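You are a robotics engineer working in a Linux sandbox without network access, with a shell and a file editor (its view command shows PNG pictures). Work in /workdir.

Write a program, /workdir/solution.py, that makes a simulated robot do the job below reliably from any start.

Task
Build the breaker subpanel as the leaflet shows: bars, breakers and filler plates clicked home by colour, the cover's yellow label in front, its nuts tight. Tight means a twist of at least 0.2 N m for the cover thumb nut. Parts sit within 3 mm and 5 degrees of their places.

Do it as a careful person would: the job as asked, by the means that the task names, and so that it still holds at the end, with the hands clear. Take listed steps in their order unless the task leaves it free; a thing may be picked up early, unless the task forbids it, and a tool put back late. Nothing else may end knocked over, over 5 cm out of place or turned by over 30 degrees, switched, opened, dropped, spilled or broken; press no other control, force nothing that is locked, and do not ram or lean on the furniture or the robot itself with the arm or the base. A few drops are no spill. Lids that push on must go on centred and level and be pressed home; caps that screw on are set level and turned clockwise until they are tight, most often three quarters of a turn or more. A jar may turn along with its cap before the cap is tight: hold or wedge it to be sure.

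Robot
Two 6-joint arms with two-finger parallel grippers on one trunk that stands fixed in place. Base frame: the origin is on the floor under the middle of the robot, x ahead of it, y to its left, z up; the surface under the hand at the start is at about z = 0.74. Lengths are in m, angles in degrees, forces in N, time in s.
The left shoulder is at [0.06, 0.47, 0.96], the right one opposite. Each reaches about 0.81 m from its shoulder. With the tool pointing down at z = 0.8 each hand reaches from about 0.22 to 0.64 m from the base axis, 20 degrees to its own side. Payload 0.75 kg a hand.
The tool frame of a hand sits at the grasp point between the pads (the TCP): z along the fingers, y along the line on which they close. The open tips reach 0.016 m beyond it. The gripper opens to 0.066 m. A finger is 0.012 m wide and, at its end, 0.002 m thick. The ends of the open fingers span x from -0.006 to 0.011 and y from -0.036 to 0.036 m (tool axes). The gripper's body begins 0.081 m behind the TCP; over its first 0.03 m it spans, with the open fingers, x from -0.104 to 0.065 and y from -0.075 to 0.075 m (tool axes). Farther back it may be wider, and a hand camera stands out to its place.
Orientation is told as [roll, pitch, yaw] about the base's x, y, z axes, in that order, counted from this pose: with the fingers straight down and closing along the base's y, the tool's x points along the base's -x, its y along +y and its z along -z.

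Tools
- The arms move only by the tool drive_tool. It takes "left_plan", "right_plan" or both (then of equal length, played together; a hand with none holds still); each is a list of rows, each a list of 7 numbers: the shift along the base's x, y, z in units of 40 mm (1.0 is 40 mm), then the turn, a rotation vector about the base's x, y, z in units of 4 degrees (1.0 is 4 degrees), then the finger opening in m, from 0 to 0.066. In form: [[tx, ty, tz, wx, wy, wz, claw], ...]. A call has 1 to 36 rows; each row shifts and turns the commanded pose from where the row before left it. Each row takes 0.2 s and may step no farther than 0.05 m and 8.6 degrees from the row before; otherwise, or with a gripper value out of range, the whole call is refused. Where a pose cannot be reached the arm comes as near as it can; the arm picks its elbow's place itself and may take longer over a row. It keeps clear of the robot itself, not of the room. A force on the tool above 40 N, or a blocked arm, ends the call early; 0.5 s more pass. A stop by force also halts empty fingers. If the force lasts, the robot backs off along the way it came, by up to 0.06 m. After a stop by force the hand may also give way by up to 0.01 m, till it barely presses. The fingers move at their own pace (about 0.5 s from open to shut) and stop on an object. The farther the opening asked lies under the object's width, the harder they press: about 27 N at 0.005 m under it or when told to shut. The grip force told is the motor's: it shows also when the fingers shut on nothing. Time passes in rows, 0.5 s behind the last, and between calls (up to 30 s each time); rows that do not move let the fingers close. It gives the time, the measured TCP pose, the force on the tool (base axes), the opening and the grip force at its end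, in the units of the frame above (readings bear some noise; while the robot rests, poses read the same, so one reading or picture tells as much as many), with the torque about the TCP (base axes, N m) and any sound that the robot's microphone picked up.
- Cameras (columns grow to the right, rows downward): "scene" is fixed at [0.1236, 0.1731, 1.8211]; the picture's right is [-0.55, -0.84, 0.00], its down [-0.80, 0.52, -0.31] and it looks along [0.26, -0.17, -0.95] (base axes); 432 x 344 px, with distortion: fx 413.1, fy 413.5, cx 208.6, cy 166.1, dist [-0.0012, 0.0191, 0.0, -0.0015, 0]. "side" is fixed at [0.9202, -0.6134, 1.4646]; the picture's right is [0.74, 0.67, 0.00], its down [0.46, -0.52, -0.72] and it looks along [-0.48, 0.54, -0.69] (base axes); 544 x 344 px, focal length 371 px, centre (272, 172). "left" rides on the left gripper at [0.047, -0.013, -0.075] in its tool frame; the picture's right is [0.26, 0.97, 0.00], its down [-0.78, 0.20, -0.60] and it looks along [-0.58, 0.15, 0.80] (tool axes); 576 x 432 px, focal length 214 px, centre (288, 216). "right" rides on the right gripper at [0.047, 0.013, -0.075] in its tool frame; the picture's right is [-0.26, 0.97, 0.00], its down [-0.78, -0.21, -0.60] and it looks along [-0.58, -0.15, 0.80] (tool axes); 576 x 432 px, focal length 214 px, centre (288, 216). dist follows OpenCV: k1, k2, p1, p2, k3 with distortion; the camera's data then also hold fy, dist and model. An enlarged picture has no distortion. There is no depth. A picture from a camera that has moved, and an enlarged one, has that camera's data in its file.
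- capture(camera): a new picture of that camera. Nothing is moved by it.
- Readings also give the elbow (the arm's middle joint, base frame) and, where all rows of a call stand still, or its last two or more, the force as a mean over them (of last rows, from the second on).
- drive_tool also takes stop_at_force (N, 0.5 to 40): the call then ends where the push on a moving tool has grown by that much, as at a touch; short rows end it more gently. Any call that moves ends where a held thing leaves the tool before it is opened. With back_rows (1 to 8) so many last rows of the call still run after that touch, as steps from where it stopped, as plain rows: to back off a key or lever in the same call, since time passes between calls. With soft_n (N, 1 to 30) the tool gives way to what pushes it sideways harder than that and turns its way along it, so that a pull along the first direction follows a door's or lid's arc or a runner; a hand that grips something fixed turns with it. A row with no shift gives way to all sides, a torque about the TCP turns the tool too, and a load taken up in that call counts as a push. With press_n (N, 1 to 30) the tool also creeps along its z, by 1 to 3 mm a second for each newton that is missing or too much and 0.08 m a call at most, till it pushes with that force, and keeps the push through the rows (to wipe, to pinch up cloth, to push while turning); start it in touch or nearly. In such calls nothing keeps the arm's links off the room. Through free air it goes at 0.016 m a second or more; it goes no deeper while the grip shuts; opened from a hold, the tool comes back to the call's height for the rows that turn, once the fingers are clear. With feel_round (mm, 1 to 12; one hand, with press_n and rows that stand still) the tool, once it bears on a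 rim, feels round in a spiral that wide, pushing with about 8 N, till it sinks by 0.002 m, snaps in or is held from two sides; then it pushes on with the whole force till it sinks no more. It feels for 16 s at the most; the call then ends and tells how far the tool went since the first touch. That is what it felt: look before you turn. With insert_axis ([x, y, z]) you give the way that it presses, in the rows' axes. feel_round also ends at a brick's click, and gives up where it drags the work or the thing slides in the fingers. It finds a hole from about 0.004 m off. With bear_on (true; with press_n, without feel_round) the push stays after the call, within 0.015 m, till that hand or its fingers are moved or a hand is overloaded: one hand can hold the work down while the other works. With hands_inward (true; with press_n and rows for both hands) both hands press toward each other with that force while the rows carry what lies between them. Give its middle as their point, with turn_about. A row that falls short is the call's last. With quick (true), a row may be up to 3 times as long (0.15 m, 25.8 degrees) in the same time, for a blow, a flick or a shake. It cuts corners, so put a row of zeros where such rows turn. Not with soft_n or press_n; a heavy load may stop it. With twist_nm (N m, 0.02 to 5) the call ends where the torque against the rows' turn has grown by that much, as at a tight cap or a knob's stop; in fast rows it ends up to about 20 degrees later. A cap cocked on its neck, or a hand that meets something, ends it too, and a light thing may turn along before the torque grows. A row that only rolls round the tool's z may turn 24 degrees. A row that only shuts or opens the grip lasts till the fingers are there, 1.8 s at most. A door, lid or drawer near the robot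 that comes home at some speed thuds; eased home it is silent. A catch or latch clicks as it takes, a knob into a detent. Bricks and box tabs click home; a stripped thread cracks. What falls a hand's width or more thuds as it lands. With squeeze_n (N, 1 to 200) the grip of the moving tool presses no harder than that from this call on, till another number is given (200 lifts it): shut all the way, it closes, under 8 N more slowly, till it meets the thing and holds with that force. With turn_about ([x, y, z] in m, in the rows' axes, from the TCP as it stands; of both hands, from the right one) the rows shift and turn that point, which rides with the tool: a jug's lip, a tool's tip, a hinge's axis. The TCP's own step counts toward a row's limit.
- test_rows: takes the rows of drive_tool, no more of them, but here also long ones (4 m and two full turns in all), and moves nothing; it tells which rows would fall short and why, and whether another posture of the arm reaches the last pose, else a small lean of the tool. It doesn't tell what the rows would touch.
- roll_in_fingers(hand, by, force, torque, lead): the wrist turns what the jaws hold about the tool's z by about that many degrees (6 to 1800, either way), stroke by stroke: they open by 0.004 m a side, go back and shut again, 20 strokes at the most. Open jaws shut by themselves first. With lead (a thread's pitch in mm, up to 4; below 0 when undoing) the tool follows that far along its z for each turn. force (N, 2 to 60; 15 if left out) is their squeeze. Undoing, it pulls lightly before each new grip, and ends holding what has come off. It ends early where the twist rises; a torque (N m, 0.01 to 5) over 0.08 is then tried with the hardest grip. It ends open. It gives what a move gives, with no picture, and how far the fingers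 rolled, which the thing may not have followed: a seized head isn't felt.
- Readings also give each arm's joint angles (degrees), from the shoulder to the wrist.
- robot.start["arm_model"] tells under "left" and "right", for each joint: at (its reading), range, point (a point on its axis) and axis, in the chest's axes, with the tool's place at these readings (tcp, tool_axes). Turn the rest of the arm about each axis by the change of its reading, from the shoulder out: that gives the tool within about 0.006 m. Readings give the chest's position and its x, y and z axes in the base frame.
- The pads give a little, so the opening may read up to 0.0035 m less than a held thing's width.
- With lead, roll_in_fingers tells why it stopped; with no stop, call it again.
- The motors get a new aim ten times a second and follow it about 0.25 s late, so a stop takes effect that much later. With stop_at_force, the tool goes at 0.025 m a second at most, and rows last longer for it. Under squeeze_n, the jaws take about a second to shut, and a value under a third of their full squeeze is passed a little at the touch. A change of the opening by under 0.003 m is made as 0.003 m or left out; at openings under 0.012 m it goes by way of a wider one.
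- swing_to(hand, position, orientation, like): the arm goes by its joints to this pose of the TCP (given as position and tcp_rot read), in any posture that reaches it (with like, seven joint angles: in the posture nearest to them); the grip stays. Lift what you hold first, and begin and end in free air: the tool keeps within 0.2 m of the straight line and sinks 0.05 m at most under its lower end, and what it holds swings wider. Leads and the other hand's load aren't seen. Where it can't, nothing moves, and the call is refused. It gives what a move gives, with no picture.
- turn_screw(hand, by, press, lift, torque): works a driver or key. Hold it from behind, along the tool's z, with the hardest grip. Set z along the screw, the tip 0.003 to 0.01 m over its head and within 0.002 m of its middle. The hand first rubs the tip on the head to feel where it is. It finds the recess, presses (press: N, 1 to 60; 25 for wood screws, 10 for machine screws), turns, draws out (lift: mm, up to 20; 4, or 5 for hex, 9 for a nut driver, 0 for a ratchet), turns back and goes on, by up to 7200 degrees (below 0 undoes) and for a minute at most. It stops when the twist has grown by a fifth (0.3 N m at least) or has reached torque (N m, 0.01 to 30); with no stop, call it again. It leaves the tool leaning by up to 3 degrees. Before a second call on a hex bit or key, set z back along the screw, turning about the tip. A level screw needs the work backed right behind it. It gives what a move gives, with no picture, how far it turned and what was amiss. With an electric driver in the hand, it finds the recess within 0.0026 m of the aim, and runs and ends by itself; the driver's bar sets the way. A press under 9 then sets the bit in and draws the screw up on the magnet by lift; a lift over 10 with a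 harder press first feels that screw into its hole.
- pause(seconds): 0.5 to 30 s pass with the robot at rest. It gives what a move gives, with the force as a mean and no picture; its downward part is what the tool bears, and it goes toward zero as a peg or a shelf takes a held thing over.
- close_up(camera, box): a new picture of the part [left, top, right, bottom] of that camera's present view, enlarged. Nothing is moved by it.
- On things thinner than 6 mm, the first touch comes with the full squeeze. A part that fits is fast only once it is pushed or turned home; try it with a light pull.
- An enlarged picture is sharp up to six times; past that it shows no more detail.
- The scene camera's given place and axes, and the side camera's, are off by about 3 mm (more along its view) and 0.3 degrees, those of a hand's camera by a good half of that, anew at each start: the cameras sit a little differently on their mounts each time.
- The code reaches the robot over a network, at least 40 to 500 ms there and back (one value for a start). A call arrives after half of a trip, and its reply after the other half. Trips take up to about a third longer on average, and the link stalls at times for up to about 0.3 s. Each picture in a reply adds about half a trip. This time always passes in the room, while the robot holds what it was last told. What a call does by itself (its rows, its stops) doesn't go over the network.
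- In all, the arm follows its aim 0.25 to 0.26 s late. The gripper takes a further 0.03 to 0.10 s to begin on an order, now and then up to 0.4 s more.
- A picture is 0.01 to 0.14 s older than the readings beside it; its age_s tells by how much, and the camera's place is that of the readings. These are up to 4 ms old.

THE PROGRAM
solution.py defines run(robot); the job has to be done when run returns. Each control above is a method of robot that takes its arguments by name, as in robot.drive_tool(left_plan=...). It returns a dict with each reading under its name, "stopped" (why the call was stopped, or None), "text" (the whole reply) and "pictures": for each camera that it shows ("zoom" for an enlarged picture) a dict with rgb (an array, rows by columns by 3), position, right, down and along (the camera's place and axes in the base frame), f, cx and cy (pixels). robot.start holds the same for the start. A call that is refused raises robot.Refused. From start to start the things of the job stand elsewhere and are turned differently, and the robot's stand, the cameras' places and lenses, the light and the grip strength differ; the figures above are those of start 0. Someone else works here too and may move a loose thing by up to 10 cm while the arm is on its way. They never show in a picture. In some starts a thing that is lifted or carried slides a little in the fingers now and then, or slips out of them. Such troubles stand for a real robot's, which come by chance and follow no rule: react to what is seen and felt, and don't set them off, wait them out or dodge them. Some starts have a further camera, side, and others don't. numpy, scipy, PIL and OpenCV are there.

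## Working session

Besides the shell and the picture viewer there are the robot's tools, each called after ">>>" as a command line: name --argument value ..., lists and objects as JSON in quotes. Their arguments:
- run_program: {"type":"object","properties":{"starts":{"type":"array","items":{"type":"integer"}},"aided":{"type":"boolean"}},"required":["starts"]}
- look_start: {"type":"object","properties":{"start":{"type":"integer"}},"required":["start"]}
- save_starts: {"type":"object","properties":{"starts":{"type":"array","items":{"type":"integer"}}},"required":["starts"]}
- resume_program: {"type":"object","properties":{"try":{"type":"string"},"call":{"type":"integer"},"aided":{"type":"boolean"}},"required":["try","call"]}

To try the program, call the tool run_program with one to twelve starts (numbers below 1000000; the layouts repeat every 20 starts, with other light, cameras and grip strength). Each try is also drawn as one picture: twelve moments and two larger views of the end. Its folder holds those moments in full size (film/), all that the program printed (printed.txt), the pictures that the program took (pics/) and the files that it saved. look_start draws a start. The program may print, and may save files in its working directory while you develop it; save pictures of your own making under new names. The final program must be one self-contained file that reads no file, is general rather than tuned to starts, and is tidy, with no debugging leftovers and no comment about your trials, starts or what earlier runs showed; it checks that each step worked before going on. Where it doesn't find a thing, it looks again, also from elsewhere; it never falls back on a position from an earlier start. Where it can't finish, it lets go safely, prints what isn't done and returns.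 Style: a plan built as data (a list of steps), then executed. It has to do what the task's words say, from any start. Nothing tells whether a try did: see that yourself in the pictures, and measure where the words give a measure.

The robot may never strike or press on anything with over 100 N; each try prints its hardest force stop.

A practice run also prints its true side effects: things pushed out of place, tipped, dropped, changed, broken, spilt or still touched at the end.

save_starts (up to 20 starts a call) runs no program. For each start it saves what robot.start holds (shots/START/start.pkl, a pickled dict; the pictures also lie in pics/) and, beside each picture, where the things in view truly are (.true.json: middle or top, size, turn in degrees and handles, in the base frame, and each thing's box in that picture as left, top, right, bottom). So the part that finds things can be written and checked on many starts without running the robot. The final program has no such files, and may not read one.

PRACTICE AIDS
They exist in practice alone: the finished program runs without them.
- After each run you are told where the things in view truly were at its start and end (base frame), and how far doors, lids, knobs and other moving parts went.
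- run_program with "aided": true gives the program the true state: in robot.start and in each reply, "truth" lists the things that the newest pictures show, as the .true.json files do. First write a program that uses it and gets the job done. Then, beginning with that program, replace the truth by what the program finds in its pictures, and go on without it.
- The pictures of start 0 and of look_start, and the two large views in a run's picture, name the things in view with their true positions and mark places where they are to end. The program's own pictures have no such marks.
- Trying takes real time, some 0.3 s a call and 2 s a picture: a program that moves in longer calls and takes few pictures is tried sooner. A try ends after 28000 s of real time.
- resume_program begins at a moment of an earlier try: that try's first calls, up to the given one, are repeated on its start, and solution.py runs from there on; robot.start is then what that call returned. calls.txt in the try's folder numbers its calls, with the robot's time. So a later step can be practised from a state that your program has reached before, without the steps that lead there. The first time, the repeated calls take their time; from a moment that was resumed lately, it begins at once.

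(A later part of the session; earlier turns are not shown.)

View /workdir/runs/022_start0/film.png

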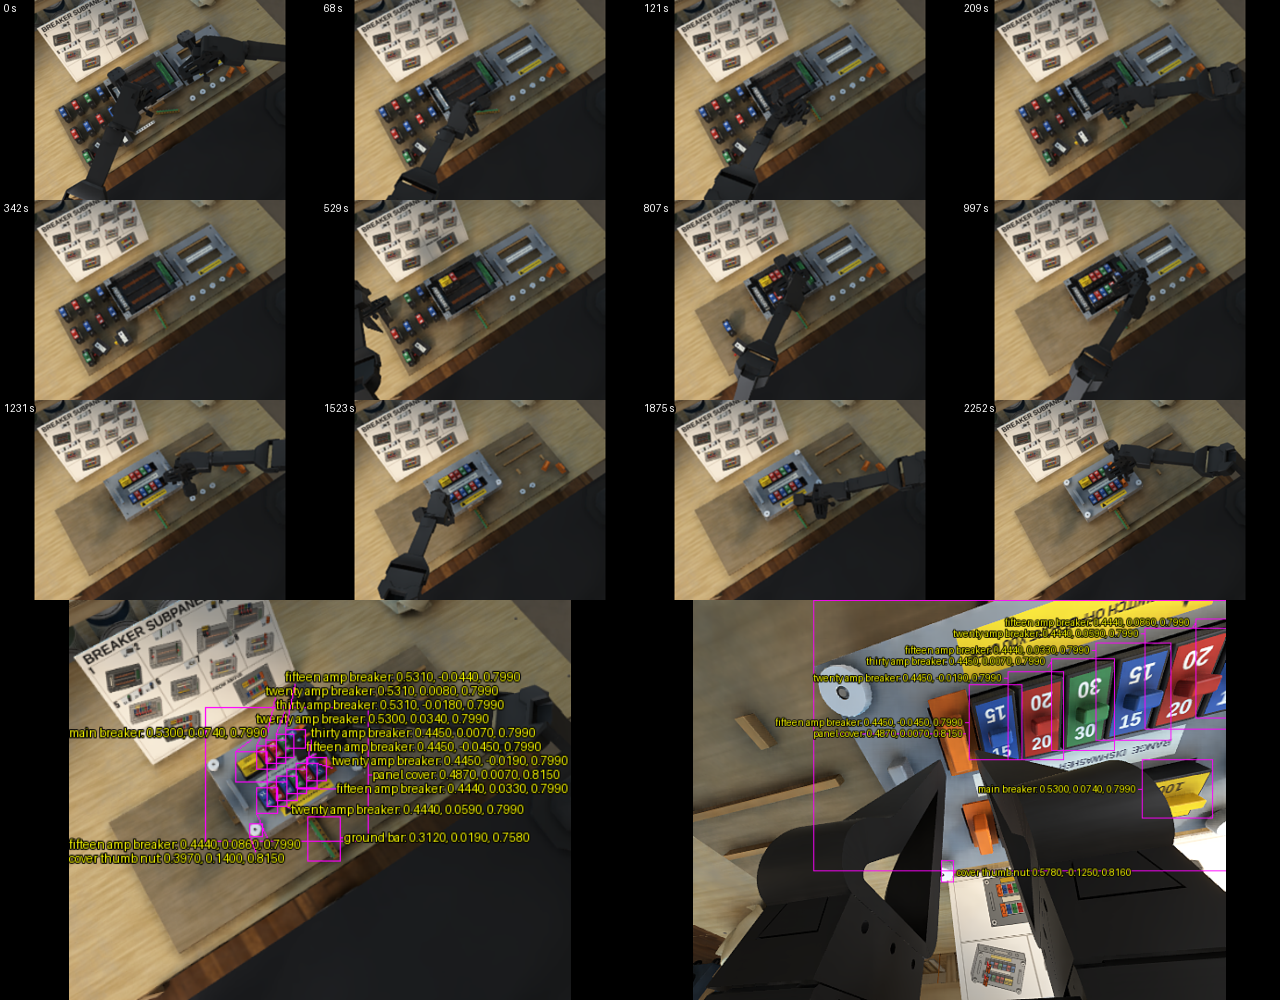

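```bash
cd /workdir; for s in 0 1 3 5; do ls -l --time-style=full-iso runs/022_start$s/kept/000.pkl runs/022_start$s/log.txt runs/022_start$s/film.png | awk '{print $7,$9}'; done; grep -v "pic \|look share\|short\|^press\|^F0\|^lifted" runs/022_start0/log.txt | cut -c1-200 | awk '/HOP cover/{p=1} p' | head -220
```

```text
00:00:00.000000000 runs/022_start0/film.png
18:36:01.204889523 runs/022_start0/kept/000.pkl
19:17:31.686568694 runs/022_start0/log.txt
00:00:00.000000000 runs/022_start1/film.png
18:35:56.792591312 runs/022_start1/kept/000.pkl
19:20:49.832691984 runs/022_start1/log.txt
00:00:00.000000000 runs/022_start3/film.png
18:36:00.255252735 runs/022_start3/kept/000.pkl
19:27:56.796616095 runs/022_start3/log.txt
00:00:00.000000000 runs/022_start5/film.png
18:36:02.204948459 runs/022_start5/kept/000.pkl
19:35:33.715056150 runs/022_start5/log.txt
HOP cover [np.float64(13.1), np.float64(11.7), np.float64(11.3), np.float64(11.4), np.float64(10.6)] right lean 20 [-33.0   0.0  80.4] 978.4
sight steel cover share 0.88 n 579 like 0.87 [-0.4 -0.6 -1.4] [ 0.2  0.1 -0.1]
      TRUE panel cover [  -5.0 -320.0   21.0] yaw -90.0 tilt 0 foot 12
land [-1.4 -0.8 -0.5]
gripped 38.5 expected 39.2
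in hand share 0.81 n 397 [-0.1  0.5  0.2] [-0.1  0.2 -0.0] at [-34.5   1.0 102.6] [ 0.5 -0.1  0.4] w 38.5
      TRUE panel cover [-34.0   0.0 113.0] yaw -90.0 tilt 0 foot 103
set [-1.6  0.1  0.9]
sight steel cover share 0.84 n 515 like 0.86 [-1.9 -0.3  0.1] [ 0.3 -0.1  0.4]
      TRUE panel cover [-35.0   0.0  91.0] yaw -90.0 tilt 0 foot 81
sight steel cover share 0.81 n 244 like 0.82 [-0.1  0.6  1.4] [-0.8  0.3 -0.2]
      TRUE panel cover [-35.0   0.0  91.0] yaw -90.0 tilt 0 foot 81
sight steel cover share 0.84 n 252 like 0.82 [ 0.3 -0.3 -2.1] [ 0.5 -0.5  0.1]
      TRUE panel cover [-35.0   0.0  91.0] yaw -90.0 tilt 0 foot 81
land [-0.2 -0.5  0.4]
land [-0.6  0.6  1.1]
rib 11.7
rib 11.7
carried [array([-1.7, -0.4,  0.2]), array([-2.4,  0.9,  0.5])]
in hand share 0.68 n 200 [-0.7  2.2  4.6] [-1.3  0.2 -0.3] at [-2.6  1.3 93.0] [-1.1 -0.2 -0.3] w 11.7
      TRUE panel cover [ -2.0   1.0 102.0] yaw -90.0 tilt 0 foot 92
in hand share 0.76 n 216 [0.4 0.2 1.2] [ 0.0 -0.4 -0.0] at [-1.8  1.0 91.1] [ 0.3 -0.3  0.2] w 11.7
      TRUE panel cover [ -2.0   1.0 102.0] yaw -90.0 tilt 0 foot 92
carried [array([-0.8, -0.4,  2.6]), array([-0.5, -0.4,  2.8])]
sight steel cover share 0.87 n 217 like 0.87 [-0.5 -0.1  0.7] [-0.5 -0.2 -0.1]
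      TRUE panel cover [ 0.0 -1.0 63.0] yaw -90.0 tilt 0 foot 54
RESULT steel cover [-0.5 -0.1  0.7] [-0.5 -0.2 -0.1]
sight steel cover share 0.94 n 232 like 0.89 [ 0.4 -0.3 -1.2] [0.3 0.2 0.1]
      TRUE panel cover [ 0.0 -1.0 63.0] yaw -90.0 tilt 0 foot 54
RESULT steel cover [-0.1 -0.5 -0.6] [-0.2  0.0 -0.1]

HOP silver nut U cost 9 right w 25.6 lean 0 0 [-173.0 -333.3   -0.0] [ -89.0 -134.0   56.0] t 1094.9
sight silver nut share 0.97 n 34 like 0.79 [-0.4 -0.3 -0.6] [-0.0  0.0 -0.0]
land [-1.1 -1.1 -1.8]
land [-1.1 -0.7 -1.6]
land [-1.0 -0.2 -1.5]
gripped 25.0 expected 25.6
in hand share 0.75 n 21 [-0.1  0.8 -0.6] [0.0 0.4 0.4] at [ -87.9 -133.1   87.4] [ 0.3  0.2 45.4] w 25.0
land [-0.3 -0.6  0.5]
lowered [0.6 0.3 3.8] [ 0.2 -0.2  0.3]
sight silver nut share 0.79 n 19 like 0.87 [0.1 0.3 0.2] [-0.2  0.4 -0.0]
RESULT silver nut [0.8 0.6 4.0] [-0.1  0.2  0.3]
stroke 525.0 285.0 0.0
turned 0 w 25.0 [0.1 0.1 0.2] M [0.02, -0.27, 0.06] 25.8 1148.6
turned 240 w 25.0 [0.1 0.7 0.7] M [-0.06, 0.18, -0.02] 25.4 1166.7
turned 480 w 25.0 [0.1 0.0 0.1] M [0.1, 0.03, -0.02] 26.2 1185.0
turned 720 w 25.0 [-0.0  1.2  1.2] M [-0.09, 0.13, 0.03] 25.6 1203.4
turned 960 w 25.0 [-0.3  1.7  0.5] M [0.0, -0.2, 0.08] 26.4 1221.7
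turned 1200 w 24.7 [-0.0  1.4  1.2] M [-0.03, 0.11, 0.02] 26.0 1240.1
turned 1440 w 24.4 [0.3 0.7 1.7] M [0.18, -0.18, -0.03] 22.4 1258.2
turned 1680 w 24.4 [-0.2  2.1  1.0] M [0.21, -0.18, 0.04] 20.6 1275.8
turned 1920 w 24.4 [-0.1  2.6  1.7] M [0.15, -0.05, 0.03] 16.3 1294.2
   heard/stopped None stopped in row 17 (right hand): the held thing left the tool; the commanded pose is now the measured one []
turned 2160 w 20.5 [ -3.1 -17.3   1.5] M [-0.19, 0.11, 0.05] 0.3 1309.3
sight silver nut share 0.70 n 22 like 0.77 [ 0.6  0.2 -2.0] [-0.1  0.2 -0.0]

HOP silver nut U cost 14 left w 25.6 lean 30 30 [-173.0 -159.8   -0.0] [-89.0 134.0  56.0] t 1102.3
sight silver nut share 0.80 n 34 like 0.72 [ 1.0 -0.6  0.2] [-0.0  0.0 -0.0]
      TRUE cover thumb nut [-172.0 -159.0    7.0] yaw -90.0 tilt 0 foot 0
land [-0.5 -1.1  3.0]
land [-1.2  1.0 -0.2]
gripped 25.0 expected 25.6
in hand share 0.65 n 21 [ 0.5  1.2 -0.9] [-0.2  0.3 -0.0] at [-90.0 136.4  85.8] [  0.1   0.4 -29.5] w 25.0
      TRUE cover thumb nut [-89.0 137.0  94.0] yaw -58.0 tilt 0 foot 87
land [ 0.2  1.6 -1.4]
land [ 0.1  0.8 -1.1]
lowered [ 1.1 -0.2  3.5] [-0.3 -0.4  0.5]
sight silver nut share 0.65 n 18 like 0.56 [0.4 0.3 0.5] [ 0.0 -0.1 -0.0]
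      TRUE cover thumb nut [-88.0 135.0  69.0] yaw -58.0 tilt 0 foot 62
RESULT silver nut [1.5 0.0 4.0] [-0.2 -0.6  0.5]
stroke 442.5 195.0 0.0
turned 0 w 24.4 [0.8 0.4 0.0] M [0.21, 0.23, 0.05] 20.6 1385.7
turned 248 w 24.4 [-0.2  0.2  1.2] M [0.2, 0.26, 0.07] 20.2 1404.2
turned 495 w 24.4 [-0.6 -0.2  1.9] M [0.14, 0.26, 0.08] 23.0 1422.5
turned 742 w 24.4 [-0.9 -0.2  2.3] M [0.14, 0.06, 0.06] 20.4 1440.7
turned 990 w 24.4 [-0.6 -0.0  2.1] M [0.19, 0.2, 0.04] 20.3 1459.2
turned 1238 w 24.4 [-0.8 -0.4  2.5] M [-0.07, -0.03, 0.07] 21.0 1477.6
turned 1485 w 24.4 [ 0.1 -0.2  2.3] M [0.03, 0.07, 0.03] 20.4 1496.1
turned 1732 w 24.4 [-0.4 -0.3  3.0] M [-0.03, 0.03, 0.04] 20.2 1514.3
turned 1980 w 24.4 [ 0.1 -0.3  3.1] M [0.15, 0.0, 0.23] 20.6 1532.7
   heard/stopped None stopped in row 13 (left hand): the held thing left the tool; the commanded pose is now the measured one []
turned 2228 w 19.8 [ 9.1 -0.5  6.2] M [0.05, 0.21, 0.01] 0.1 1547.1
sight silver nut share 0.83 n 25 like 0.77 [ 0.3  0.0 -2.2] [-0.4  0.0  0.0]
      TRUE cover thumb nut [-89.0 135.0  63.0] yaw -63.0 tilt 0 foot 56

HOP silver nut U cost 11 right w 25.6 lean 20 20 [-172.9 -217.7   -0.0] [  89.0 -134.0   56.0] t 1333.8
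sight silver nut share 0.94 n 34 like 0.76 [ 0.4  0.4 -0.5] [-0.0  0.1 -0.0]
      TRUE cover thumb nut [-172.0 -218.0    7.0] yaw -90.0 tilt 0 foot 0
land [ 1.4 -0.6 -2.6]
land [-0.1  0.2 -2.1]
land [ 0.7 -0.1 -2.3]
gripped 24.2 expected 25.6
in hand share 0.74 n 27 [0.6 0.5 0.3] [-0.4  0.2 -0.0] at [  87.2 -135.5   84.9] [-0.6  0.4 29.9] w 24.2
      TRUE cover thumb nut [  88.0 -135.0   93.0] yaw -75.0 tilt 0 foot 86
land [0.8 0.6 0.8]
lowered [1.2 0.7 4.6] [-0.0 -0.2 -0.2]
sight silver nut share 0.79 n 24 like 0.87 [-0.3  0.1 -0.4] [-0.1  0.5 -0.0]
      TRUE cover thumb nut [  91.0 -132.0   69.0] yaw -75.0 tilt 0 foot 62
RESULT silver nut [0.9 0.8 4.2] [-0.2  0.3 -0.2]
stroke 457.5 330.0 19.999999999999993
turned 0 w 24.7 [0.5 1.0 1.5] M [0.21, -0.05, 0.07] 21.4 1613.5
turned 128 w 24.7 [-0.3  1.2  2.4] M [0.23, -0.09, 0.11] 26.1 1626.8
turned 255 w 25.0 [-1.0  1.4  1.7] M [0.22, -0.17, 0.1] 24.1 1639.7
turned 382 w 24.4 [-1.2  1.5  2.5] M [0.14, -0.07, 0.11] 21.1 1652.4
turned 510 w 24.4 [-1.7  1.2  2.1] M [0.15, -0.14, 0.1] 20.8 1664.9
turned 638 w 24.7 [-2.1  1.4  2.6] M [0.22, -0.14, 0.15] 22.5 1677.4
turned 765 w 24.4 [-3.5  2.7  3.4] M [0.19, -0.12, 0.12] 16.3 1690.6
turned 892 w 24.4 [-3.6  1.9  2.8] M [0.19, -0.05, 0.09] 21.0 1703.2
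turned 1020 w 24.2 [-3.8  2.0  3.4] M [0.17, -0.12, 0.11] 16.3 1716.4
turned 1148 w 24.2 [-4.2  2.2  3.3] M [0.13, -0.1, 0.08] 16.7 1729.2
turned 1275 w 24.2 [-4.1  1.8  3.5] M [0.14, -0.07, 0.13] 16.5 1742.0
turned 1402 w 24.4 [-5.2  2.3  3.0] M [0.12, -0.11, 0.15] 16.6 1754.3
turned 1530 w 24.4 [-5.2  2.4  2.4] M [0.32, -0.12, 0.12] 15.7 1766.9
turned 1658 w 24.2 [-5.5  2.4  2.8] M [0.11, -0.2, 0.1] 16.4 1779.8
turned 1785 w 21.1 [-2.0 -4.2  7.1] M [0.21, -0.06, 0.07] 0.1 1792.5
turned 1912 w 21.3 [-2.1 -4.2  7.3] M [0.23, -0.04, 0.07] 0.1 1805.8
   heard/stopped None stopped in row 2 (right hand): the held thing left the tool; the commanded pose is now the measured one []
turned 2040 w 20.8 [ 5.0 -4.1  7.0] M [0.17, -0.11, 0.09] 0.0 1818.3
turned 2168 w 24.7 [-1.0  0.0 -2.0] M [0.24, -0.13, 0.1] 20.7 1831.2
turned 2295 w 25.0 [-0.4 -0.4 -2.1] M [0.19, -0.12, 0.11] 26.1 1844.1
sight silver nut share 0.73 n 23 like 0.62 [-0.0  0.0 -1.0] [-0.4  0.0 -0.0]
      TRUE cover thumb nut [  89.0 -134.0   64.0] yaw 95.0 tilt 0 foot 57

HOP silver nut U cost 21 right w 25.6 lean 0 0 [-172.9 -275.5   -0.0] [-175.0  -80.0    0.0] t 1853.6
sight silver nut share 0.96 n 33 like 0.80 [ 0.4 -0.2 -0.5] [-0.0  0.0 -0.0]
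land [-0.2  0.2 -1.2]
gripped 24.2 expected 25.6
in hand share 0.80 n 29 [-0.7  0.6 -0.8] [-0.9  0.3 -0.0] at [-175.2  -80.4   20.1] [-0.9  0.6 60.1] w 24.2
set [ 0.0  0.4 -0.4]
sight silver nut share 0.98 n 34 like 0.83 [ 0.3 -0.0 -0.4] [-0.0  0.0 -0.0]

HOP silver nut U cost 10 left w 25.6 lean 20 20 [-174.7  -80.0   -0.4] [ 89.0 134.0  56.0] t 1569.8
sight silver nut share 0.91 n 34 like 0.76 [0.1 0.7 0.0] [-0.0  0.0  0.0]
land [ 1.0  1.2 -1.0]
land [ 1.7 -0.5  0.8]
land [ 1.5 -0.8  0.9]
gripped 24.4 expected 25.6
in hand share 0.40 n 14 [1.3 0.7 0.8] [ 0.1  0.0 -0.1] at [ 89.7 133.5  90.3] [ -0.0  -0.4 -30.1] w 24.4
land [ 0.4 -0.5  0.8]
lowered [ 2.7 -1.7  9.6] [-0.4 -0.7  0.1]
sight silver nut share 0.68 n 21 like 0.81 [-3.3  1.5 -3.7] [-0.1  0.5 -0.0]
RESULT silver nut [-0.6 -0.2  5.9] [-0.6 -0.2  0.1]
stroke 397.5 262.5 29.999999999999993
turned 0 w 24.4 [-1.0 -0.9  0.3] M [-0.06, -0.23, 0.15] 20.4 1934.7
turned 135 w 24.7 [-1.5  0.6 -1.0] M [-0.14, -0.17, 0.16] 26.0 1947.3
turned 270 w 24.4 [-2.5 -0.4 -0.0] M [-0.06, -0.27, 0.11] 20.5 1959.8
turned 405 w 25.0 [-2.9 -0.3 -0.9] M [0.02, -0.17, 0.14] 26.4 1972.6
turned 540 w 24.4 [-2.9 -0.9 -0.4] M [0.0, -0.15, 0.12] 21.4 1985.0
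turned 675 w 24.4 [-3.5 -1.4  0.1] M [0.11, -0.21, 0.14] 22.6 1997.2
turned 810 w 24.7 [-3.4 -1.3  0.3] M [0.14, -0.15, 0.09] 26.5 2009.9
turned 945 w 24.7 [-3.4 -0.7  0.4] M [-0.12, -0.24, 0.14] 26.4 2022.5
turned 1080 w 24.4 [-3.7 -1.4  1.0] M [0.12, -0.16, 0.1] 20.5 2035.0
turned 1215 w 24.4 [-4.0 -1.2  1.1] M [-0.05, -0.16, 0.14] 16.4 2047.5
turned 1350 w 24.4 [-4.1 -1.9  1.5] M [0.05, -0.2, 0.09] 16.8 2060.5
turned 1485 w 24.4 [-4.8 -2.1  1.5] M [0.14, -0.17, 0.12] 18.3 2072.9
turned 1620 w 24.4 [-5.4 -2.7  2.0] M [0.09, -0.13, 0.15] 17.0 2085.8
turned 1755 w 24.4 [-5.2 -3.0  2.5] M [-0.1, -0.09, 0.17] 20.6 2098.1
turned 1890 w 24.4 [-5.9 -2.3  2.6] M [-0.05, -0.13, 0.19] 16.3 2110.4
turned 2025 w 24.4 [-5.8 -3.0  2.8] M [0.04, -0.14, 0.12] 16.3 2123.3
turned 2160 w 24.4 [-6.3 -3.0  3.7] M [-0.1, -0.08, 0.14] 17.1 2136.3
   heard/stopped None stopped in row 20 (left hand): the held thing left the tool; the commanded pose is now the measured one []
turned 2295 w 18.7 [-7.2 -8.9  6.4] M [0.12, 0.13, -0.13] 1.1 2148.9
sight silver nut share 0.09 n 3 like 0.26 [-0.1  0.0 -0.5] [ 0.1 -0.0  0.0]

HOP orange filler U cost 13 right w 11.8 lean 25 25 [-174.8 -445.9    0.0] [ 43.0 -78.7  51.0] t 1888.4
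sight orange filler share 0.92 n 29 like 0.88 [-0.1  0.8 -0.1] [-0.1 -0.0  0.5]
land [ 0.5 -0.6 -1.2]
gripped 10.9 expected 11.8
in hand share 0.77 n 28 [-0.8 -1.0 -1.3] [-3.0  0.8  0.1] at [ 43.9 -85.7  75.1] [  0.9   5.0 179.0] w 10.9
land [-1.1  0.7 -0.7]
lowered [ 0.1 -0.2  0.6] [-0.1  0.2  0.1]
   heard/stopped snap None []
sight orange filler share 0.62 n 22 like 0.86 [-0.3 -0.8  0.0] [ 2.0  0.1 -0.2]
      TRUE fifteen amp breaker [ 41.0 -49.0  47.0] yaw 91.0 tilt 0 foot 12
RESULT orange filler True [-0.4 -0.4 -1.6] [ 2.2  0.6 -0.2]

HOP orange filler U cost 10 right w 11.8 lean 0 0 [-163.0 -389.7    0.0] [-43.0 -78.7  51.0] t 2196.3
sight orange filler share 0.00 n 0 like -0.03 [0.1 0.1 0.0] [ 0.0 -0.0 -0.0]
PRINT orange filler: it is not where it was; looking again
stock: searched [('filler', 'orange')] 1 have 20 [('orange filler', np.True_, array([-125.5, -390.9]))]

HOP orange filler U cost 10 right w 11.8 lean 0 0 [-125.5 -390.9   -0.0] [-43.0 -78.7  51.0] t 2212.5
sight orange filler share 0.78 n 46 like 0.90 [ 0.1 -0.9 -0.6] [-0.0  0.1 -0.2]
land [-1.1 -0.0 -1.6]
land [-0.5  0.1 -1.9]
land [-0.4  0.2 -1.1]
gripped 10.9 expected 11.8
in hand share 0.67 n 39 [ 0.4  1.1 -0.7] [-0.3 -0.9  0.2] at [-41.4 -83.4  74.4] [-0.2 -1.4 -0.3] w 10.9
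land [-0.1  0.5 -0.0]
lowered [ 0.3  0.6 -0.0] [ 0.3 -0.1  0.2]
   heard/stopped snap None []
sight orange filler share 0.71 n 35 like 0.89 [ 0.3 -0.8  0.0] [-0.7  0.0 -0.3]
      TRUE fifteen amp breaker [-45.0 -50.0  47.0] yaw 91.0 tilt 0 foot 12
RESULT orange filler True [-0.1 -0.4 -1.4] [-0.6  0.2 -0.1]
```

```bash
cd /workdir; grep -v "pic \|look share\|short\|^press\|^F0\|^lifted" runs/022_start1/log.txt | cut -c1-170 | head -50; echo ......; grep -v "pic \|look share\|short\|^press\|^F0\|^lifted" runs/022_start5/log.txt | cut -c1-170 | head -110
```

```text
stock: searched [('bar', 'white'), ('bar', 'green'), ('main', 'yellow')] 20 have 20 [('steel cover', np.True_, array([  -4.8, -320.2])), ('blue breaker', np.True_, array(

HOP white bar L cost 27 left w 16.3 lean 0 53 [-160.7   95.5    6.0] [-173.8   80.0    3.6] t 3.6
sight white bar share 0.54 n 62 like 0.71 [-0.4 -0.1 -0.8] [ 0.1 -0.1 -0.1]
      TRUE neutral bar [-153.0   95.0    6.0] yaw 27.0 tilt 90 foot 0
land [ 0.1  0.0 -1.2]
gripped 15.1 expected 16.3
in hand share 0.40 n 35 [ 0.6 -0.5  3.0] [ 1.4 -1.5  2.3] at [-173.7   80.8   23.4] [28.9 27.2 89.5] w 15.1
      TRUE neutral bar [-167.0   82.0   28.0] yaw -180.0 tilt 36 foot 17
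in hand share 0.42 n 35 [-0.3 -0.8  3.5] [ 2.0 -3.4  3.5] at [-174.7   80.5   24.0] [27.6 25.5 91.2] w 15.1
      TRUE neutral bar [-167.0   82.0   28.0] yaw -180.0 tilt 36 foot 17
set [ 0.9 -1.0  2.1]
sight white bar share 0.36 n 56 like 0.61 [10.2 -1.5  1.8] [ 0.0 -0.2 -0.5]
      TRUE neutral bar [-158.0   79.0    6.0] yaw 27.0 tilt 90 foot 0

HOP white bar U cost 13 left w 12.3 lean 30 30 [-164.8   78.5    1.8] [  0.0 121.0  26.0] t 78.5
sight white bar share 0.32 n 67 like 0.56 [ 4.8  2.3 -0.2] [-0.0 -0.1 -2.5]
      TRUE neutral bar [-158.0   79.0    6.0] yaw 27.0 tilt 90 foot 0
land [-0.4 -0.4  0.4]
gripped 14.8 expected 12.3
in hand share 0.42 n 72 [ 1.1 -3.9  3.6] [-1.0 -6.2  0.3] at [  1.0 117.8  53.4] [-1.2 -6.6  0.5] w 14.8
      TRUE neutral bar [  1.0 119.0  55.0] yaw 125.0 tilt 91 foot 48
land [-1.7 -2.2  1.1]
land [-0.8 -0.6  0.8]
lowered [ 1.6 -1.6  7.3] [-0.3 -0.6 -0.3]
wiggled [ 2.9 -1.6  5.1]
in hand share 0.40 n 67 [ 0.6 -2.2  0.5] [-7.7 -3.4 -0.5] at [ -2.1 117.7  48.9] [-7.7 -3.4 -0.6] w 14.8
      TRUE neutral bar [ -2.0 121.0  54.0] yaw -70.0 tilt 89 foot 47
land [ 0.5  1.1 -0.0]
lowered [ 1.0 -0.3  3.9] [-0.1 -0.5  0.3]
wiggled [ 0.7 -3.0  3.2]
in hand share 0.45 n 73 [-0.1  3.9  0.4] [ 2.7 -1.6 -0.6] at [ -1.0 124.3  50.6] [ 2.4 -1.7 -0.4] w 14.8
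      TRUE neutral bar [  0.0 124.0  57.0] yaw -88.0 tilt 81 foot 49
land [-0.5 -1.0 -0.2]
lowered [1.0 0.1 4.1] [ 0.0 -0.4 -0.1]
wiggled [1.5 0.0 4.4]
in hand share 0.46 n 72 [ 0.6 -0.1  0.4] [-0.3 -1.0 -0.3] at [ -0.6 121.8  48.2] [-0.2 -0.9 -0.2] w 14.8
      TRUE neutral bar [  0.0 121.0  55.0] yaw -85.0 tilt 84 foot 48
land [-0.8 -0.8  0.2]
lowered [1.6 0.1 4.4] [ 0.1 -0.5 -0.3]
wiggled [ 2.5 -0.6  5.1]
in hand share 0.46 n 77 [-0.6  0.4  0.1] [ 0.7 -1.1 -0.1] at [ -0.9 122.4  48.7] [ 0.8 -0.9 -0.1] w 14.8
      TRUE neutral bar [  0.0 122.0  55.0] yaw -85.0 tilt 84 foot 47
PRINT white bar: it does not go in; looking again
stock: searched [('bar', 'white')] 1 have 20 [('white bar', np.False_, array([-101.6, -325.9]))]
PRINT white bar: no way to it; looking again
stock: searched [('bar', 'white')] 1 have 20 [('white bar', np.False_, array([-101.6, -325.9]))]
PRINT white bar: no way to it; looking again
stock: searched [('bar', 'white')] 1 have 20 [('white bar', np.False_, array([-101.6, -325.9]))]
PRINT white bar: no way to it; looking again
......
stock: searched [('bar', 'white'), ('bar', 'green'), ('main', 'yellow')] 20 have 20 [('steel cover', np.True_, array([  -5.1, -320.2])), ('blue breaker', np.True_, array(

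HOP white bar L cost 27 left w 16.3 lean 0 53 [-180.6  104.5    6.0] [-174.0   80.6    3.6] t 6.3
sight white bar share 0.52 n 51 like 0.73 [ 0.1  3.2 -0.0] [-0.0  0.0  0.2]
      TRUE neutral bar [-186.0   99.0    6.0] yaw 145.0 tilt 90 foot 0
land [ 0.2 -1.7  1.2]
land [ 2.0  0.8 -0.1]
land [-1.3 -1.2 -0.3]
gripped 14.8 expected 16.3
in hand share 0.47 n 39 [-1.9  2.9  2.4] [ 0.6 -0.6 -0.1] at [-175.3   80.4   28.5] [ 21.6  38.5 114.5] w 14.8
      TRUE neutral bar [-171.0   84.0   33.0] yaw -150.0 tilt 38 foot 23
set [-1.5 -2.2  1.4]
sight white bar share 0.42 n 66 like 0.49 [7.5 2.2 1.3] [-0.0 -0.0  0.5]
      TRUE neutral bar [-164.0   86.0    6.0] yaw 28.0 tilt 90 foot 0

HOP white bar U cost 12 left w 12.3 lean 20 20 [-167.5   82.2    1.3] [  0.0 121.0  26.0] t 101.8
sight white bar share 0.49 n 103 like 0.47 [ 1.4  3.0 -1.4] [ 0.1 -0.1 -0.3]
      TRUE neutral bar [-164.0   86.0    6.0] yaw 28.0 tilt 90 foot 0
land [-0.1  1.6 -0.4]
gripped 14.8 expected 12.3
in hand share 0.35 n 63 [ 0.4  0.3 -0.5] [0.7 0.9 0.5] at [ -1.1 121.9  48.8] [0.8 1.1 0.6] w 14.8
      TRUE neutral bar [  0.0 124.0  56.0] yaw -143.0 tilt 90 foot 50
in hand share 0.45 n 112 [-5.2 -2.7 11.8] [-10.1   4.9   1.5] at [ -6.7 118.9  61.2] [-10.0   5.1   1.6] w 14.8
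      TRUE neutral bar [  0.0 124.0  56.0] yaw -143.0 tilt 90 foot 50
land [ 0.2 -2.3  6.8]
land [ 2.3 -1.6  6.6]
land [ 1.6 -1.4  6.5]
land [ 2.3 -1.9  6.3]
lowered [ 4.9 -2.1 14.5] [-0.6 -1.4  0.0]
wiggled [ 5.6 -4.4 13.9]
in hand share 0.45 n 113 [0.7 0.5 2.0] [ 4.4 -0.8 -1.3] at [ -0.7 122.0  48.4] [ 4.7 -0.7 -1.4] w 14.8
      TRUE neutral bar [  6.0 127.0  44.0] yaw -92.0 tilt 80 foot 36
land [ 1.3 -1.8  7.0]
land [ 0.6 -1.2  6.7]
land [ 3.5 -0.0  6.7]
land [ 2.2 -0.9  6.4]
lowered [ 3.3 -3.3 14.8] [-0.8 -1.5 -0.2]
wiggled [ 4.9 -5.0 14.1]
in hand share 0.42 n 111 [-1.2  0.3  1.8] [ 1.6 -1.2 -0.3] at [ -2.9 122.3  48.4] [ 1.6 -1.0 -0.2] w 14.8
      TRUE neutral bar [  4.0 126.0  43.0] yaw -90.0 tilt 85 foot 37
land [ 0.2 -2.0  7.0]
land [ 1.6 -1.2  7.1]
land [ 2.7 -1.2  6.7]
land [0.3 0.1 6.8]
lowered [ 4.6 -3.3 15.1] [-0.8 -1.5  0.1]
wiggled [ 6.4 -3.7 14.6]
in hand share 0.42 n 112 [-0.2  1.2  0.4] [ 4.9 -2.1 -0.5] at [ -0.6 122.4  49.1] [ 5.1 -1.9 -0.5] w 14.8
      TRUE neutral bar [  7.0 125.0  45.0] yaw -85.0 tilt 87 foot 38
land [ 1.1 -2.1  6.2]
land [ 1.0 -0.3  6.2]
land [ 1.9 -0.2  6.1]
land [ 1.5 -0.6  5.8]
lowered [ 4.2 -2.3 14.1] [-0.6 -1.5 -0.5]
wiggled [ 6.3 -2.0 14.0]
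in hand share 0.51 n 139 [ 1.4 -1.3  2.8] [-4.7  1.7  0.8] at [  0.2 118.6  50.2] [-5.0  1.8  0.9] w 14.8
      TRUE neutral bar [  6.0 122.0  44.0] yaw 56.0 tilt 91 foot 37
PRINT white bar: it does not go in; looking again
stock: searched [('bar', 'white')] 1 have 20 [('white bar', np.False_, array([ -73.0, -324.0]))]
PRINT white bar: no way to it; looking again
stock: searched [('bar', 'white')] 1 have 20 [('white bar', np.False_, array([ -73.1, -324.0]))]
PRINT white bar: no way to it; looking again
stock: searched [('bar', 'white')] 1 have 20 [('white bar', np.False_, array([ -73.0, -324.0]))]
PRINT white bar: no way to it; looking again
stock: searched [('bar', 'white')] 1 have 20 [('white bar', np.False_, array([ -73.0, -324.0]))]
PRINT white bar: no way to it; looking again
stock: searched [('bar', 'white')] 1 have 20 [('white bar', np.False_, array([ -73.0, -324.1]))]
PRINT white bar: no way to it; looking again
stock: searched [('bar', 'white')] 1 have 20 [('white bar', np.False_, array([ -73.0, -323.9]))]
PRINT Not done ('bar', 'white')

HOP green bar L cost 23 right w 16.3 lean 0 53 [-148.0  -32.1    6.0] [-174.0  -40.6    3.6] t 12.2
sight green bar share 0.57 n 66 like 0.87 [-0.1  0.0 -1.0] [0.0 0.0 0.2]
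      TRUE ground bar [-155.0  -36.0    6.0] yaw 26.0 tilt 90 foot 0
land [ 0.3 -0.5 -0.2]
gripped 14.8 expected 16.3
in hand share 0.36 n 45 [-0.6  0.0  0.9] [-1.0  1.6 -1.2] at [-175.8  -42.0   21.7] [33.5 21.0 55.6] w 14.8
      TRUE ground bar [-170.0  -45.0   29.0] yaw 150.0 tilt 38 foot 19
in hand share 0.43 n 52 [-5.7  3.9  3.8] [-2.9 -2.7 -2.2] at [-180.9  -38.1   24.6] [29.6 17.8 55.4] w 14.8
      TRUE ground bar [-170.0  -45.0   29.0] yaw 150.0 tilt 38 foot 19
set [-0.5  1.5  2.4]
sight green bar share 0.22 n 31 like 0.13 [10.4 -4.3  0.8] [-0.1  0.0  3.6]
      TRUE ground bar [-157.0  -49.0    6.0] yaw 26.0 tilt 90 foot 0
PRINT green bar: it does not stand as it was put; looking again
stock: searched [('bar', 'white'), ('bar', 'green')] 2 have 20 [('green bar', np.False_, array([-155.7,  -50.0])), ('white bar', np.False_, array([ -73.0, -324.0]))]

HOP green bar L cost 22 right w 16.3 lean 0 53 [-163.0  -46.1    6.0] [-174.0  -40.6    3.6] t 331.9
sight green bar share 0.53 n 61 like 0.79 [-2.1  1.2 -1.0] [ 0.0 -0.0 -0.1]
      TRUE ground bar [-157.0  -49.0    6.0] yaw 26.0 tilt 90 foot 0
land [-0.9 -0.3 -1.6]
land [0.3 0.1 1.6]
gripped 14.8 expected 16.3
in hand share 0.36 n 42 [-0.3  0.7  0.7] [-1.3  1.1 -1.2] at [-175.1  -39.4   23.3] [32.7 20.9 55.9] w 14.8
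      TRUE ground bar [-170.0  -42.0   30.0] yaw 150.0 tilt 37 foot 20
in hand share 0.46 n 52 [-3.4  3.4  3.7] [-5.1 -9.6  1.9] at [-178.2  -36.7   26.2] [23.2 14.2 60.6] w 14.8
      TRUE ground bar [-170.0  -42.0   30.0] yaw 150.0 tilt 37 foot 20
set [0.4 1.4 3.7]
sight green bar share 0.24 n 33 like 0.08 [ 8.7 -3.5  1.1] [-0.0  0.1  0.3]
      TRUE ground bar [-160.0  -48.0    6.0] yaw 26.0 tilt 90 foot 0
PRINT green bar: it does not stand as it was put; looking again
stock: searched [('bar', 'white'), ('bar', 'green')] 2 have 20 [('green bar', np.False_, array([-158.8,  -49.3])), ('white bar', np.False_, array([ -73.1, -324.1]))]

HOP green bar L cost 22 right w 16.3 lean 0 53 [-165.9  -45.1    6.0] [-174.0  -40.6    3.6] t 387.6
sight green bar share 0.53 n 62 like 0.78 [-1.9  1.5 -1.0] [-0.0 -0.0 -0.4]
      TRUE ground bar [-160.0  -48.0    6.0] yaw 26.0 tilt 90 foot 0
land [-0.5 -1.2 -0.1]
gripped 14.8 expected 16.3
in hand share 0.45 n 52 [ 1.0  0.1 -0.3] [-1.6 -2.8 -0.1] at [-173.3  -41.0   22.6] [30.9 17.7 57.9] w 14.8
      TRUE ground bar [-170.0  -43.0   31.0] yaw 150.0 tilt 38 foot 21
set [-1.0 -0.7 -1.9]
sight green bar share 0.57 n 51 like 0.79 [-2.4  0.2 -0.0] [ 0.0 -0.0  0.2]
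```

```bash
cd /workdir; grep "HOP\|RESULT\|PRINT\|TRUE" runs/022_start3/log.txt | awk '/TRUE/{t=$0;next} /RESULT/{print t} {print}' | cut -c1-150 | head -120
```

```text
HOP white bar U cost 10 left w 12.3 lean 10 10 [-170.4   99.8   -0.0] [  0.0 121.0  26.0] t 6.3
      TRUE neutral bar [  0.0 121.0  34.0] yaw 90.0 tilt 0 foot 26
RESULT white bar True [-0.6 -0.1  1.5] [-0.1  0.3  0.3]
HOP green bar U cost 11 right w 12.3 lean 20 20 [-170.4  -45.0    0.0] [   0.0 -121.0   26.0] t 13.2
PRINT green bar: it is not where it was; looking again
PRINT green bar: no way to it; looking again
PRINT green bar: no way to it; looking again
PRINT green bar: no way to it; looking again
PRINT green bar: no way to it; looking again
PRINT green bar: no way to it; looking again
PRINT green bar: no way to it; looking again
PRINT Not done ('bar', 'green')
HOP yellow main U cost 16 left w 38.1 lean 35 35 [-154.4  226.8    0.0] [43.0 65.5 12.0] t 108.0
      TRUE main breaker [43.0 65.0 47.0] yaw -89.0 tilt 0 foot 12
RESULT yellow main True [ 0.6 -0.4 -0.2] [-0.3 -0.8  0.8]
HOP red breaker U cost 21 left w 12 lean 50 50 [-154.4  304.9    0.0] [43.0 26.2 12.0] t 251.0
      TRUE twenty amp breaker [43.0 26.0 47.0] yaw 92.0 tilt 0 foot 12
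RESULT red breaker True [-0.2 -0.7  0.6] [-0.6 -0.0  0.9]
HOP red breaker U cost 27 left w 12 lean 50 50 [-42.2 244.9   0.0] [43.0  0.0 12.0] t 289.6
      TRUE twenty amp breaker [43.0  0.0 47.0] yaw -89.0 tilt 0 foot 12
RESULT red breaker True [-0.2 -0.4  0.4] [ 0.0 -0.1  0.9]
HOP green breaker U cost 32 left w 12 lean 10 10 [ 70.0 245.1   0.0] [-175.0  120.0    0.0] t 343.3
HOP green breaker U cost 21 right w 14.3 lean 40 40 [-174.6  118.9   -1.2] [ 43.0 -26.2  12.0] t 143.3
      TRUE thirty amp breaker [ 43.0 -26.0  47.0] yaw -90.0 tilt 0 foot 12
RESULT green breaker True [ 0.3 -0.6  0.1] [-0.7 -0.2 -0.5]
HOP blue breaker U cost 29 left w 12 lean 0 0 [-42.2 184.9   0.0] [-175.0  120.0    0.0] t 392.3
HOP blue breaker U cost 19 right w 14.3 lean 35 35 [-174.3  117.3   -0.6] [ 43.0 -52.4  12.0] t 456.5
      TRUE fifteen amp breaker [ 43.0 -52.0  47.0] yaw -90.0 tilt 0 foot 12
RESULT blue breaker True [-0.1 -0.7  0.5] [-0.7 -0.1 -0.2]
HOP blue breaker U cost 10 left w 12 lean 10 10 [ 69.8 365.1   0.0] [-43.0  78.7  12.0] t 502.0
      TRUE fifteen amp breaker [-43.0  79.0  47.0] yaw -90.0 tilt 0 foot 12
RESULT blue breaker True [ 0.5  0.5 -0.2] [ 0.4 -0.6  0.4]
HOP red breaker U cost 11 left w 12 lean 20 20 [ 69.9 305.1   0.0] [-43.0  52.4  12.0] t 589.4
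      TRUE twenty amp breaker [-43.0  52.0  47.0] yaw -90.0 tilt 0 foot 12
RESULT red breaker True [0.3 0.6 0.2] [ 0.6 -0.5  0.5]
HOP blue breaker U cost 13 left w 12 lean 30 30 [ 69.9 185.1   0.0] [-43.0  26.2  12.0] t 624.4
      TRUE fifteen amp breaker [-43.0  26.0  47.0] yaw -90.0 tilt 0 foot 12
RESULT blue breaker True [0.1 0.5 0.0] [ 0.3 -0.1 -0.2]
HOP green breaker U cost 16 left w 12 lean 40 40 [-154.4  364.9    0.0] [-43.0   0.0  12.0] t 661.2
      TRUE thirty amp breaker [-43.0   0.0  47.0] yaw 91.0 tilt 0 foot 12
RESULT green breaker True [-0.1  0.2  0.3] [0.1 0.1 1.0]
HOP red breaker U cost 22 left w 12 lean 35 35 [-42.3 365.0   0.0] [-43.0 -26.2  12.0] t 703.7
      TRUE twenty amp breaker [-43.0 -26.0  47.0] yaw 91.0 tilt 0 foot 12
RESULT red breaker True [ 0.1 -0.1  0.2] [-0.2 -0.3  0.4]
HOP blue breaker U cost 24 left w 12 lean 0 0 [-42.3 305.0   0.0] [-175.0   40.0    0.0] t 751.6
HOP blue breaker U cost 13 right w 12 lean 20 20 [-173.8   40.1   -0.3] [-43.0 -52.4  12.0] t 556.9
      TRUE fifteen amp breaker [-43.0 -52.0  47.0] yaw 89.0 tilt 0 foot 12
RESULT blue breaker True [0.1 0.9 0.2] [ 0.8 -0.2 -0.7]
HOP cover [np.float64(18.0), np.float64(16.8), np.float64(15.5), np.float64(14.6), np.float64(14.1)] right lean 40 [-33.0   0.0  80.4] 836.9
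      TRUE panel cover [-1.0  0.0 63.0] yaw -90.0 tilt 0 foot 54
RESULT steel cover [-0.5  0.1  0.1] [-0.1 -0.1  0.0]
      TRUE panel cover [-1.0  0.0 63.0] yaw -90.0 tilt 0 foot 54
RESULT steel cover [ 0.1  0.1 -0.9] [-0.2 -0.1  0.0]
HOP silver nut U cost 9 right w 25.6 lean 0 0 [-173.1 -160.3   -0.0] [ -89.0 -134.0   56.0] t 916.2
      TRUE cover thumb nut [ -89.0 -134.0   69.0] yaw -90.0 tilt 0 foot 62
RESULT silver nut [0.6 0.9 4.3] [-0.2  0.3 -0.2]
HOP silver nut U cost 21 right w 25.6 lean 50 50 [-173.1 -218.2   -0.0] [-89.0 134.0  56.0] t 1163.5
      TRUE cover thumb nut [-89.0 133.0  69.0] yaw 45.0 tilt 0 foot 62
RESULT silver nut [0.9 0.5 5.0] [ 0.0  0.1 -0.1]
HOP silver nut U cost 14 right w 25.6 lean 35 35 [-173.1 -276.2    0.0] [  89.0 -134.0   56.0] t 1635.7
      TRUE cover thumb nut [-88.0 136.0  63.0] yaw 21.0 tilt 0 foot 56
RESULT silver nut [0.7 0.1 4.7] [-0.1 -0.3 -0.0]
HOP silver nut U cost 23 right w 25.6 lean 0 0 [-173.1 -334.2    0.0] [-175.0 -120.0    0.0] t 1971.5
HOP silver nut U cost 12 left w 25.6 lean 30 30 [-174.6 -120.2   -0.6] [ 89.0 134.0  56.0] t 924.6
      TRUE cover thumb nut [-88.0 136.0  63.0] yaw 21.0 tilt 0 foot 56
RESULT silver nut [0.6 0.2 5.1] [-0.3 -0.1 -0.3]
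HOP orange filler U cost 17 right w 11.8 lean 40 40 [-175.0 -446.9    0.0] [ 43.0 -78.7  51.0] t 2009.6
PRINT orange filler: it does not go in; looking again
HOP orange filler U cost 17 right w 11.8 lean 40 40 [-168.4 -387.5   -0.0] [ 43.0 -78.7  51.0] t 2430.5
PRINT orange filler: it does not go in; looking again
PRINT orange filler: not found; looking again
PRINT orange filler: not found; looking again
PRINT orange filler: not found; looking again
PRINT orange filler: not found; looking again
PRINT orange filler: not found; looking again
PRINT Not done ('filler', 'orange')
PRINT orange filler: not found; looking again
PRINT orange filler: not found; looking again
PRINT orange filler: not found; looking again
PRINT orange filler: not found; looking again
PRINT orange filler: not found; looking again
PRINT orange filler: not found; looking again
PRINT orange filler: not found; looking again
PRINT Not done ('filler', 'orange')
```

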